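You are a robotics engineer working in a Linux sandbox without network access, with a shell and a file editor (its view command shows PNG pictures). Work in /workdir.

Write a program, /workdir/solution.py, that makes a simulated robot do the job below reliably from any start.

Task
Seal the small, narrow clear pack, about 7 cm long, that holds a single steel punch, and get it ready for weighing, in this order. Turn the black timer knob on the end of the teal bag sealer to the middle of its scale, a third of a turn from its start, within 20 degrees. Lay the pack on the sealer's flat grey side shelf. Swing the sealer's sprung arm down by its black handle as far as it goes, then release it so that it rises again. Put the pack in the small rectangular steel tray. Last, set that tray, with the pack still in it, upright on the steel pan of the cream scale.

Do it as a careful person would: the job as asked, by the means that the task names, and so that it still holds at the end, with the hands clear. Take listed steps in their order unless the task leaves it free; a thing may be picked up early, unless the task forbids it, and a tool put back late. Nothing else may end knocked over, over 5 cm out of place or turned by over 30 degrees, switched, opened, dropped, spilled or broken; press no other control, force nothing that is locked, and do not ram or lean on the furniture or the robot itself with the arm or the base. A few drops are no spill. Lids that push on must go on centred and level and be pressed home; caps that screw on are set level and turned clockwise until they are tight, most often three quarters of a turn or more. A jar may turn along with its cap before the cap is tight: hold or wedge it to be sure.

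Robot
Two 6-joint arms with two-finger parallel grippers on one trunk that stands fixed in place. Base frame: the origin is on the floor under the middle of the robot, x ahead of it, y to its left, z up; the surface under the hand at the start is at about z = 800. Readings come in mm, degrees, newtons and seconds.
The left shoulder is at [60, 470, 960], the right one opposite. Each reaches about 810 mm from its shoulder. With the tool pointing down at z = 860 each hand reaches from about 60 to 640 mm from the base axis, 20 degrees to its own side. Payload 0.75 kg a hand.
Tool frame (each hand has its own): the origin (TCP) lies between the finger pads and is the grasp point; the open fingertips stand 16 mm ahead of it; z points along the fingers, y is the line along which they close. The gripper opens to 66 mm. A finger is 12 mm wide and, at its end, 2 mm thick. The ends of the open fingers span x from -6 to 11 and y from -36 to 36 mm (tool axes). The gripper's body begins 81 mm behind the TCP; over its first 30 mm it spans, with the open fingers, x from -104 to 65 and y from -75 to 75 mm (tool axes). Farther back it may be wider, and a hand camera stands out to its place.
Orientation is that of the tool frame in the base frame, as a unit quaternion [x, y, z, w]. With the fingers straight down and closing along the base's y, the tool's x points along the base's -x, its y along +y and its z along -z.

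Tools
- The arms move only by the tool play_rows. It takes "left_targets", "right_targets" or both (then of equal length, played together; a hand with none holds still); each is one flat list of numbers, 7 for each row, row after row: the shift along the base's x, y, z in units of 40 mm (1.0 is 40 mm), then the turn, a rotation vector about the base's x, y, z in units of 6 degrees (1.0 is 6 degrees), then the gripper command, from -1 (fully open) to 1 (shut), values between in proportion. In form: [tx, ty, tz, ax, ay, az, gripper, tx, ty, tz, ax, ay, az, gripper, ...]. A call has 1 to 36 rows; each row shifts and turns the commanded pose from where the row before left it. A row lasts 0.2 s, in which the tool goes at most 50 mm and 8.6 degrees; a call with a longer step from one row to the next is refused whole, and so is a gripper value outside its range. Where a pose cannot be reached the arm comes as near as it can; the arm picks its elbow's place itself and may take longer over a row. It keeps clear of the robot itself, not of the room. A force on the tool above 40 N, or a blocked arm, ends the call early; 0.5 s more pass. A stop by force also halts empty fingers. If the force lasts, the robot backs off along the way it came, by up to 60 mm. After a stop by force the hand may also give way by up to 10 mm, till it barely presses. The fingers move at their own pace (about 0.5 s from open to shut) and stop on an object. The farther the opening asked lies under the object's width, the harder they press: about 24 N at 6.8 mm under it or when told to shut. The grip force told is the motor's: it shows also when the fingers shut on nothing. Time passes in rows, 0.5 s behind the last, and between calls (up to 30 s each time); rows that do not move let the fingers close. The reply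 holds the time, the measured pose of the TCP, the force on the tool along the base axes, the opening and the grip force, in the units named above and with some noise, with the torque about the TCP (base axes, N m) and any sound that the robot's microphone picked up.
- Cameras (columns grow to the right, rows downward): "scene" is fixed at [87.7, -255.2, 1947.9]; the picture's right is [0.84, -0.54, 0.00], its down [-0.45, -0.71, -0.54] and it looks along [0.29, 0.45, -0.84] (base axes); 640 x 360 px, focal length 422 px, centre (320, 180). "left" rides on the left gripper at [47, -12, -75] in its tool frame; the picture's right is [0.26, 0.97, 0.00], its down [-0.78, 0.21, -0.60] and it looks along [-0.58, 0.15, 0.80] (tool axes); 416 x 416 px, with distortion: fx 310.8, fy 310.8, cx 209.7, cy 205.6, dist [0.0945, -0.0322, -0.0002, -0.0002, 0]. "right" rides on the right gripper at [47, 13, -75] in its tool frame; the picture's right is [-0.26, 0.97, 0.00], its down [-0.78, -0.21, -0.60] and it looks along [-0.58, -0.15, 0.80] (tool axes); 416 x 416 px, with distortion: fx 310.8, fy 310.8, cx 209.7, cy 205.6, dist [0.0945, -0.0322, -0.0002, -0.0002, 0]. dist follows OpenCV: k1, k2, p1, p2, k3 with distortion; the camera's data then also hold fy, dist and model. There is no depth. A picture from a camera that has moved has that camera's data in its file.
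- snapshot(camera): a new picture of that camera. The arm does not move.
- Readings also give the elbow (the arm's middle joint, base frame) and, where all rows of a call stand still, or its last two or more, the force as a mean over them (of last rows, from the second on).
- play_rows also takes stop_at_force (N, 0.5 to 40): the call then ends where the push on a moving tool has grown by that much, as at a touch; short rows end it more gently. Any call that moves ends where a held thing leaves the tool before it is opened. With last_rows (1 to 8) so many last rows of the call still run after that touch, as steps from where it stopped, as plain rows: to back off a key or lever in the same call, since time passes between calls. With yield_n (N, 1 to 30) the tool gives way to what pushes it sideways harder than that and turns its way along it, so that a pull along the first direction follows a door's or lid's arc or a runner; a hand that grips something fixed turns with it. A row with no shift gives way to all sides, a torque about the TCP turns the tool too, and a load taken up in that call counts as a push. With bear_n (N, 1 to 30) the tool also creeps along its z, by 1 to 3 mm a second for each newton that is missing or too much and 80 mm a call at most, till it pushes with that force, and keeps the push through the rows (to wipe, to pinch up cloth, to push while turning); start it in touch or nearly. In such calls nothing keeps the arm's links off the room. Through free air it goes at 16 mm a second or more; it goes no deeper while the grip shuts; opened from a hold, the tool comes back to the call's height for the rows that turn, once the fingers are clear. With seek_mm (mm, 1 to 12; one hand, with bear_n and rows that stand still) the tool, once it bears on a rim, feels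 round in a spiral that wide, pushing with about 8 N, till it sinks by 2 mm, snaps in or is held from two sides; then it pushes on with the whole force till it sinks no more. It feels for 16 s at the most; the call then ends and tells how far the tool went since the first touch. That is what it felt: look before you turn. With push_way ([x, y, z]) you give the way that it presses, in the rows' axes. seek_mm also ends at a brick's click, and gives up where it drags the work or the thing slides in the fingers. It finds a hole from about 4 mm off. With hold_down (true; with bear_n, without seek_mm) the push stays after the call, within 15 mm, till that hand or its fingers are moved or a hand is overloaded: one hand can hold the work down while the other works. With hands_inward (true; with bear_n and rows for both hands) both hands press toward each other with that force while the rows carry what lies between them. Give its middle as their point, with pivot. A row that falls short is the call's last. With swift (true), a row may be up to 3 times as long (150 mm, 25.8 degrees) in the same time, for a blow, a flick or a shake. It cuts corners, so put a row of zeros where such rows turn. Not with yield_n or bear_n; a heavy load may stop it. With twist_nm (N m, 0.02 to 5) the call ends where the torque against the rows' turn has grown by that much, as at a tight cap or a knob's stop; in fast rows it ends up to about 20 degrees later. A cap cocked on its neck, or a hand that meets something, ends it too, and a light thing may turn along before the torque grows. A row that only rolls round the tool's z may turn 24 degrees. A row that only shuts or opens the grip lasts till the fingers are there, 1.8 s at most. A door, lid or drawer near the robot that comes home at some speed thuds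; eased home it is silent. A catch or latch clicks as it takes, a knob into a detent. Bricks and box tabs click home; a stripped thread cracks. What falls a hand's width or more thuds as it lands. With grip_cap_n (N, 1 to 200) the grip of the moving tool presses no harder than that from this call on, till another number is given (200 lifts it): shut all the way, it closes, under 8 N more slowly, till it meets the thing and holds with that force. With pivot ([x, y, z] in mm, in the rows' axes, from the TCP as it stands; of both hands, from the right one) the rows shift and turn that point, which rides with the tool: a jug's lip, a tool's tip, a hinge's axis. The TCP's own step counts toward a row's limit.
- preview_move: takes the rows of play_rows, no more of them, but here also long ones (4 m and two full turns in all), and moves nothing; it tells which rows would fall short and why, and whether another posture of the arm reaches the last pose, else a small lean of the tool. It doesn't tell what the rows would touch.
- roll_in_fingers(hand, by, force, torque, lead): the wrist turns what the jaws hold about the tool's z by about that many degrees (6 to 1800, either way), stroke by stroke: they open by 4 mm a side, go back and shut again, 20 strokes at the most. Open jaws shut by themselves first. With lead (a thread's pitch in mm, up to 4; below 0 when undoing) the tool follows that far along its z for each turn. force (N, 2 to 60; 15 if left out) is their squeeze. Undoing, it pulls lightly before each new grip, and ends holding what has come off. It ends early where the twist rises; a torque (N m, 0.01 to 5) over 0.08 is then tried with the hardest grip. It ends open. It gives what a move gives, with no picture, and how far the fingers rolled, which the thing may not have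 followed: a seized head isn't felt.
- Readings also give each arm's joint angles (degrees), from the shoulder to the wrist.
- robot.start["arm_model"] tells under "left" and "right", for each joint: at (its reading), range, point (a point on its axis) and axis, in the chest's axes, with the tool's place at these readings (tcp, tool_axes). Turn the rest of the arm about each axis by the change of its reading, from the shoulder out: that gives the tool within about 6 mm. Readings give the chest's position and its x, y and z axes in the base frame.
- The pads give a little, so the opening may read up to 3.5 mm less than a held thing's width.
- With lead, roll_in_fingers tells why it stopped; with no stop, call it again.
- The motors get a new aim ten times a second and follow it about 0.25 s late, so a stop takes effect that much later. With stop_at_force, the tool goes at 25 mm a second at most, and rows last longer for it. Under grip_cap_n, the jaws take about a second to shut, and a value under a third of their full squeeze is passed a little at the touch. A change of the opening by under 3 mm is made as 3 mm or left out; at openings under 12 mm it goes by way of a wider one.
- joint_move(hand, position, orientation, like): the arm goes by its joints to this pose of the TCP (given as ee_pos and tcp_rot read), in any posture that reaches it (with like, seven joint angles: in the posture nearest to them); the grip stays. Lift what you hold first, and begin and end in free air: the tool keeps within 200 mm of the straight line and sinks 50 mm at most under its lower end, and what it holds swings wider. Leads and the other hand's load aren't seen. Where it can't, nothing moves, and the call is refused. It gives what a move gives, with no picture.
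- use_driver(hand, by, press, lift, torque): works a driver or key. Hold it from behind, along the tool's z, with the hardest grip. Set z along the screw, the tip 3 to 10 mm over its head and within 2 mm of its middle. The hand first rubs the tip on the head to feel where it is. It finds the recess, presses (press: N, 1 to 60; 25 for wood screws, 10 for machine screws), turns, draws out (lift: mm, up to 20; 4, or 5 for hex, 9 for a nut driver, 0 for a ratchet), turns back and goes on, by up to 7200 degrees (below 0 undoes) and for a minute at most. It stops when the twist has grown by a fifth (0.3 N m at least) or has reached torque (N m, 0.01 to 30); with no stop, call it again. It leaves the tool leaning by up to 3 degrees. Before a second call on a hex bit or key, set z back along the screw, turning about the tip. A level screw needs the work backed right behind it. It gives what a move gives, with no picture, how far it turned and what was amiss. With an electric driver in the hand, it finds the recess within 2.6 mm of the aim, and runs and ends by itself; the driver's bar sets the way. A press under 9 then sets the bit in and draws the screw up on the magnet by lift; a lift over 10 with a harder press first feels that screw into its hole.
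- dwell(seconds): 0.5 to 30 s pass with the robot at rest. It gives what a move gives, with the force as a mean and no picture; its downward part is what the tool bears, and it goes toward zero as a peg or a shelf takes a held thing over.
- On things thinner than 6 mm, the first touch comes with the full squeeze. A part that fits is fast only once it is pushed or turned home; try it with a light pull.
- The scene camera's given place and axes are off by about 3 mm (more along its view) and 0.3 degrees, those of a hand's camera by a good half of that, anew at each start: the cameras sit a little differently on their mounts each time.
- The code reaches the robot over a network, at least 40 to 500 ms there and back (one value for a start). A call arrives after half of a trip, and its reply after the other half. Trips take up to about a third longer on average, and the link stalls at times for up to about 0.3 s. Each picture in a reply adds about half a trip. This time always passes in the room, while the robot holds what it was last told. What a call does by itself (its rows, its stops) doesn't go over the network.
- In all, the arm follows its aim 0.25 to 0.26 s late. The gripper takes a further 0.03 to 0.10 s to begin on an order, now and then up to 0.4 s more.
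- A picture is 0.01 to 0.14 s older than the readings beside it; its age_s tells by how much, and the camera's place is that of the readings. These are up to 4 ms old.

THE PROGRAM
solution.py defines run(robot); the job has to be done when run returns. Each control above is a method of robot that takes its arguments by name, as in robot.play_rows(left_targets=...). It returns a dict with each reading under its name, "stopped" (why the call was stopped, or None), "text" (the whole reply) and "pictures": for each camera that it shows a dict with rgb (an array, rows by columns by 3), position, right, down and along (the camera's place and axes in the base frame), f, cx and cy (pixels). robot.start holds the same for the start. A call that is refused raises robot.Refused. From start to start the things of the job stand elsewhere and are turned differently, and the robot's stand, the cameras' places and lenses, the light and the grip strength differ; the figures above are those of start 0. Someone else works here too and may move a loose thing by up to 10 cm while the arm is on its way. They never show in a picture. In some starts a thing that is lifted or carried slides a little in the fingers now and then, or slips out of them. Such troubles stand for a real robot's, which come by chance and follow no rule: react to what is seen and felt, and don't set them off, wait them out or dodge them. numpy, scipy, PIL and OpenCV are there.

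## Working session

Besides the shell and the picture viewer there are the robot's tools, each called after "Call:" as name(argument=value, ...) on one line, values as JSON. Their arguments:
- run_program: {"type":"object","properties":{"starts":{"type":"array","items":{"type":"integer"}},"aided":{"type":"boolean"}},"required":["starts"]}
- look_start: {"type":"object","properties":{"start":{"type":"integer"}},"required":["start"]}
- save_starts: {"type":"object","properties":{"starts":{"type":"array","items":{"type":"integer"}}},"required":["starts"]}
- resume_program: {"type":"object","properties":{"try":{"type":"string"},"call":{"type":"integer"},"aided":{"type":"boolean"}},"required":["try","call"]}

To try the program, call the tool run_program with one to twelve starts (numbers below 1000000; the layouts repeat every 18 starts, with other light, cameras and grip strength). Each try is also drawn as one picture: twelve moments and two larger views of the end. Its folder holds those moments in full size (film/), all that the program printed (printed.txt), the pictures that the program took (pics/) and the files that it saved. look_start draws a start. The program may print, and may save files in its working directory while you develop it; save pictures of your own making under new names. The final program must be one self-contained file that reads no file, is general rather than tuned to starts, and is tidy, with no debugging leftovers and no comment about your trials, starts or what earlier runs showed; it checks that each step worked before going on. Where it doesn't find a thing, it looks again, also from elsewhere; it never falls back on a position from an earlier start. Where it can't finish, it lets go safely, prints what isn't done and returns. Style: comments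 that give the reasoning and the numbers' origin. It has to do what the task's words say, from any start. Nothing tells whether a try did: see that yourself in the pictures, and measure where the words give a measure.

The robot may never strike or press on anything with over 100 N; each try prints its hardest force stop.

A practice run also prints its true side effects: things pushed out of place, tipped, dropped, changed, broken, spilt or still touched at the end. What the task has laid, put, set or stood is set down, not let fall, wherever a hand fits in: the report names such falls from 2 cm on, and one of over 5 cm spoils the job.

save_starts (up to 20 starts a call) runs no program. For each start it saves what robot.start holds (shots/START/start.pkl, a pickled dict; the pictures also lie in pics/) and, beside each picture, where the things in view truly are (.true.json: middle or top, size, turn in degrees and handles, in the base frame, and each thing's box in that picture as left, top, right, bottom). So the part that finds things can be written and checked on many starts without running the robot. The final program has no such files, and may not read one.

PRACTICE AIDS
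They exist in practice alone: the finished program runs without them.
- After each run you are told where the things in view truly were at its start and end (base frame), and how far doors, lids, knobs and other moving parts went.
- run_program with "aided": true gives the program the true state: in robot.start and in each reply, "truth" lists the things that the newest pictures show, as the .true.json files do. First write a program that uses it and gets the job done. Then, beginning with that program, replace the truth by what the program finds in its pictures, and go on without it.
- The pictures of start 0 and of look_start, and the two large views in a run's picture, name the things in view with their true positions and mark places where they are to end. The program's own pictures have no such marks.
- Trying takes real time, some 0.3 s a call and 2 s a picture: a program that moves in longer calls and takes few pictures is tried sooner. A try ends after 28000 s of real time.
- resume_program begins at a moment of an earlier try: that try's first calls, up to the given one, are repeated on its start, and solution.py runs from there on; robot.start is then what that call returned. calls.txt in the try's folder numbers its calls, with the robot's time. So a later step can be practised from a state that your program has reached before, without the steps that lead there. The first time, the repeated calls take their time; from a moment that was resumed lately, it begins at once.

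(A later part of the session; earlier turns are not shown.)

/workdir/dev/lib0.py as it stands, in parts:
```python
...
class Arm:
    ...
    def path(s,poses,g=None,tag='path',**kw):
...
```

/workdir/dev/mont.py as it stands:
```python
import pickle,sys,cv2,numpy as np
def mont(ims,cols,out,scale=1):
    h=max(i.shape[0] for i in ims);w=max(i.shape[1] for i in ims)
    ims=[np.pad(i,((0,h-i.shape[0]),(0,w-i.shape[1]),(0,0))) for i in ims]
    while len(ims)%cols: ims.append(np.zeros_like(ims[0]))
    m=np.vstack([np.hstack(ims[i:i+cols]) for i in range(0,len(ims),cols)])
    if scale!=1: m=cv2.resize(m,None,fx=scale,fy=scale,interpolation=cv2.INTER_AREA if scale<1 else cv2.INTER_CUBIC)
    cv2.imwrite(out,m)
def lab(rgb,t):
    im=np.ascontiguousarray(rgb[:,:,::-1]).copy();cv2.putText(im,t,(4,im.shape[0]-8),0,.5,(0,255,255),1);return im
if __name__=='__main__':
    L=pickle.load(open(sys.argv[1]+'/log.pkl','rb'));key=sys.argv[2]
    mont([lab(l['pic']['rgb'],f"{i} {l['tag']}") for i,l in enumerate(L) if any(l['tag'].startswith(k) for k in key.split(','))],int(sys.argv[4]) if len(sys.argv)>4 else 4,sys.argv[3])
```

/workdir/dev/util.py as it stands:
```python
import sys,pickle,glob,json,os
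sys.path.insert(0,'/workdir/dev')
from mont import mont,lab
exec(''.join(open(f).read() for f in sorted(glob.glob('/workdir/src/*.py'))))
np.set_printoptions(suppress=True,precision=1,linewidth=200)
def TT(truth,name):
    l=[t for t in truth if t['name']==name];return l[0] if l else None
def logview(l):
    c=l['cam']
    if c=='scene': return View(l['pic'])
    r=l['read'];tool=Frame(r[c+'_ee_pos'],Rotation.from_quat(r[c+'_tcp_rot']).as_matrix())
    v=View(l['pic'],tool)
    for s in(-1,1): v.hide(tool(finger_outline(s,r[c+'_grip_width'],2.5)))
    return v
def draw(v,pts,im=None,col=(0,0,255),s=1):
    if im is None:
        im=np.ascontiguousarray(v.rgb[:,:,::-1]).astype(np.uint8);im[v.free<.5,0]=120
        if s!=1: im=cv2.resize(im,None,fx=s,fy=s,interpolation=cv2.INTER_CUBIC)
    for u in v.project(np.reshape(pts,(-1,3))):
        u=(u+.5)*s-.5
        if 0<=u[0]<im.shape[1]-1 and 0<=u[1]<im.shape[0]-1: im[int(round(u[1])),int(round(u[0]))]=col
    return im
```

View /workdir/pics/a.png

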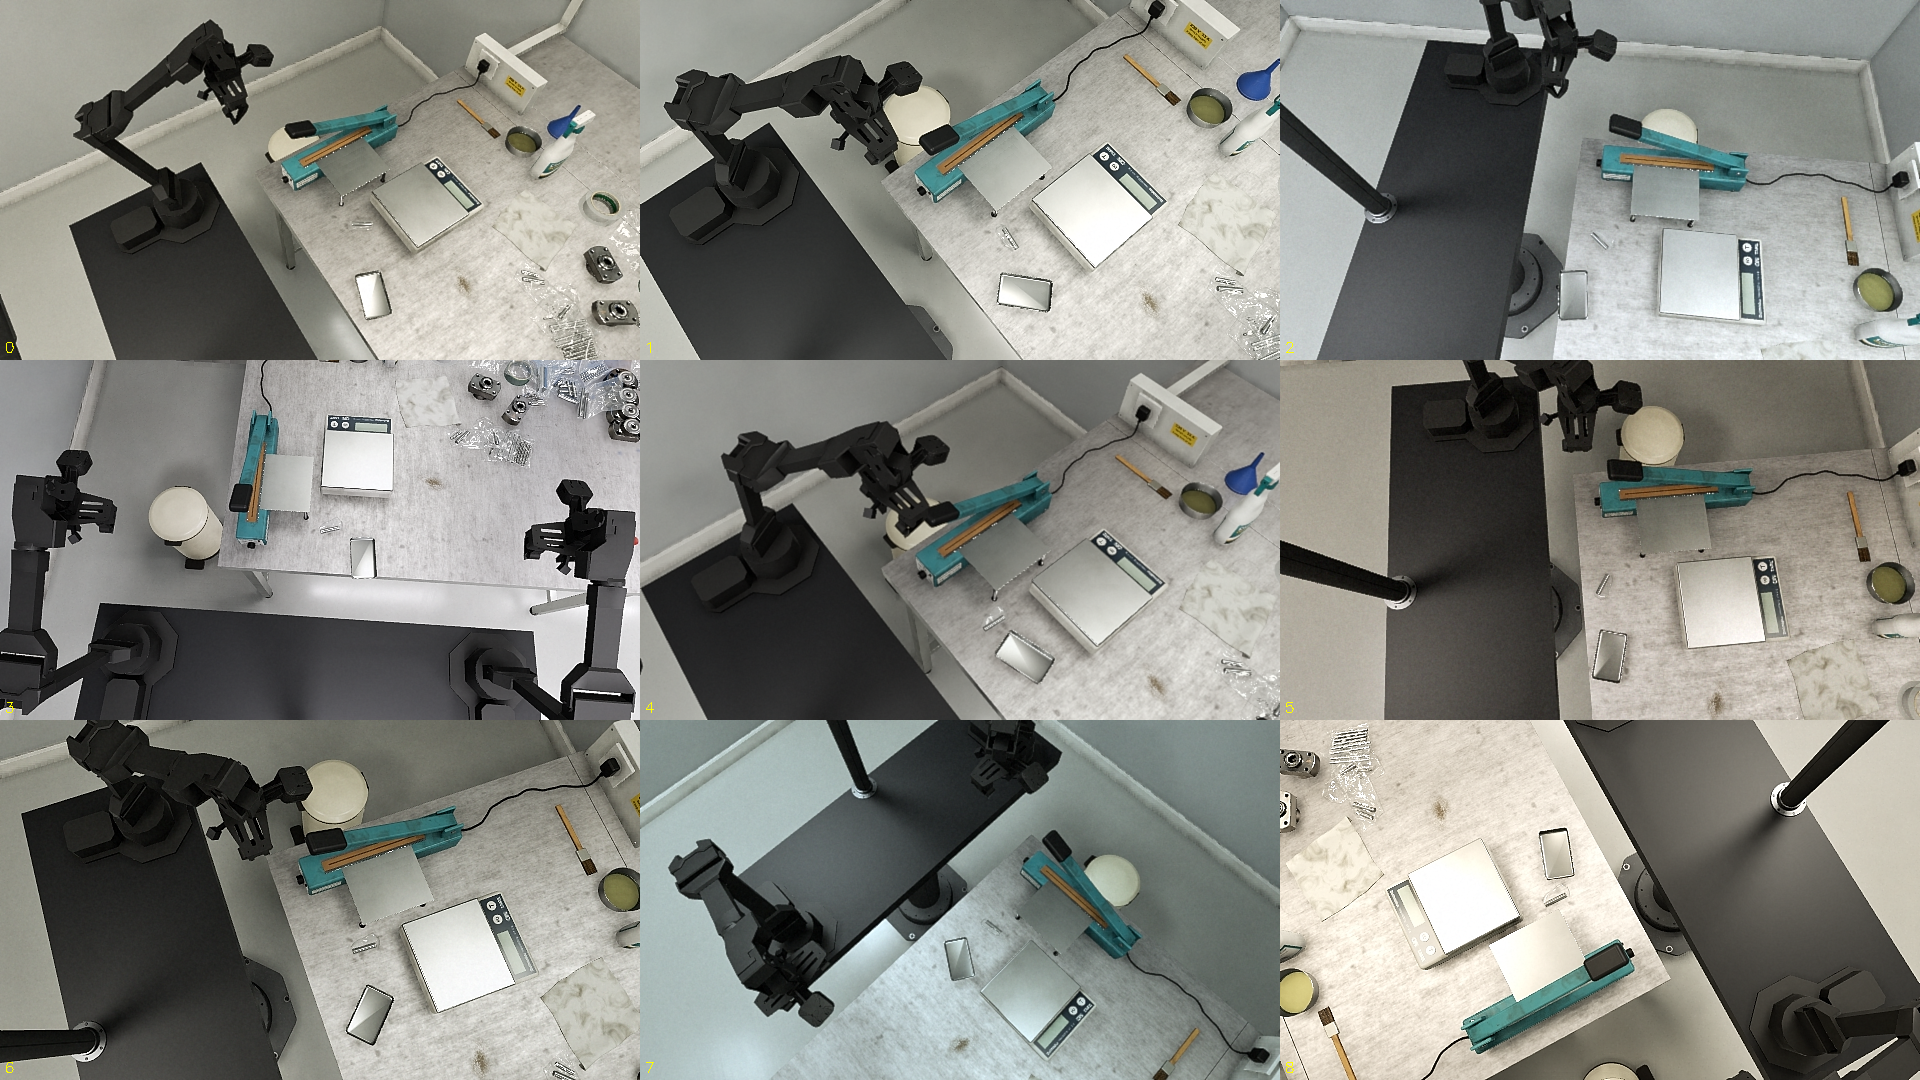

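```bash
cd /workdir && python3 - <<'E'
import sys;sys.path.insert(0,'dev')
from util import *
ims=[]
for r in ('004_start0','004_start5','006_start2','007_start2'):
    L=pickle.load(open(f'runs/{r}/log.pkl','rb'))
    print(r,[(i,l['tag']) for i,l in enumerate(L)])
    for i,l in enumerate(L):
        if l['tag'].startswith('pack') and r.startswith('004'): ims.append(lab(l['pic']['rgb'],f"{r} {i} {l['tag']}"))
mont(ims,4,'pics/a.png')
E
python3 dev/mont.py runs/007_start2 pack,tray pics/b.png 5
```

```text
004_start0 [(0, 'high'), (1, 'knob30_120_0'), (2, 'knob45_80_0'), (3, 'knob45_50_0'), (4, 'knob45_50_30'), (5, 'knob45_50_-30'), (6, 'knob55_50_0'), (7, 'knob45_30_0'), (8, 'scene'), (9, 'pack20_200'), (10, 'pack20_120'), (11, 'pack20_70'), (12, 'pack40_70'), (13, 'pack20_45'), (14, 'scene'), (15, 'tray20_200'), (16, 'tray20_120'), (17, 'tray20_70'), (18, 'tray40_70'), (19, 'tray20_45'), (20, 'scene')]
004_start5 [(0, 'high'), (1, 'knob30_120_0'), (2, 'knob45_80_0'), (3, 'knob45_50_0'), (4, 'knob45_50_30'), (5, 'knob45_50_-30'), (6, 'knob55_50_0'), (7, 'knob45_30_0'), (8, 'scene'), (9, 'pack20_200'), (10, 'pack20_120'), (11, 'pack20_70'), (12, 'pack40_70'), (13, 'pack20_45'), (14, 'scene'), (15, 'tray20_200'), (16, 'tray20_120'), (17, 'tray20_70'), (18, 'tray40_70'), (19, 'tray20_45'), (20, 'scene')]
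006_start2 [(0, 'portrait'), (1, 'portrait'), (2, 'portrait'), (3, 'scene'), (4, 'pack'), (5, 'pack'), (6, 'pack'), (7, 'pack'), (8, 'pack'), (9, 'scene')]
007_start2 [(0, 'scene'), (1, 'pack'), (2, 'pack'), (3, 'pack'), (4, 'pack'), (5, 'scene'), (6, 'pack'), (7, 'pack'), (8, 'pack'), (9, 'pack'), (10, 'scene'), (11, 'pack'), (12, 'pack'), (13, 'pack'), (14, 'pack'), (15, 'scene'), (16, 'pack'), (17, 'pack'), (18, 'pack'), (19, 'pack'), (20, 'scene'), (21, 'pack'), (22, 'pack'), (23, 'pack'), (24, 'pack'), (25, 'scene'), (26, 'tray'), (27, 'tray'), (28, 'tray'), (29, 'tray'), (30, 'tray'), (31, 'scene'), (32, 'tray'), (33, 'tray'), (34, 'tray'), (35, 'tray'), (36, 'tray'), (37, 'lever'), (38, 'scene'), (39, 'scene'), (40, 'scene'), (41, 'scene'), (42, 'scene'), (43, 'scene'), (44, 'scene')]
```

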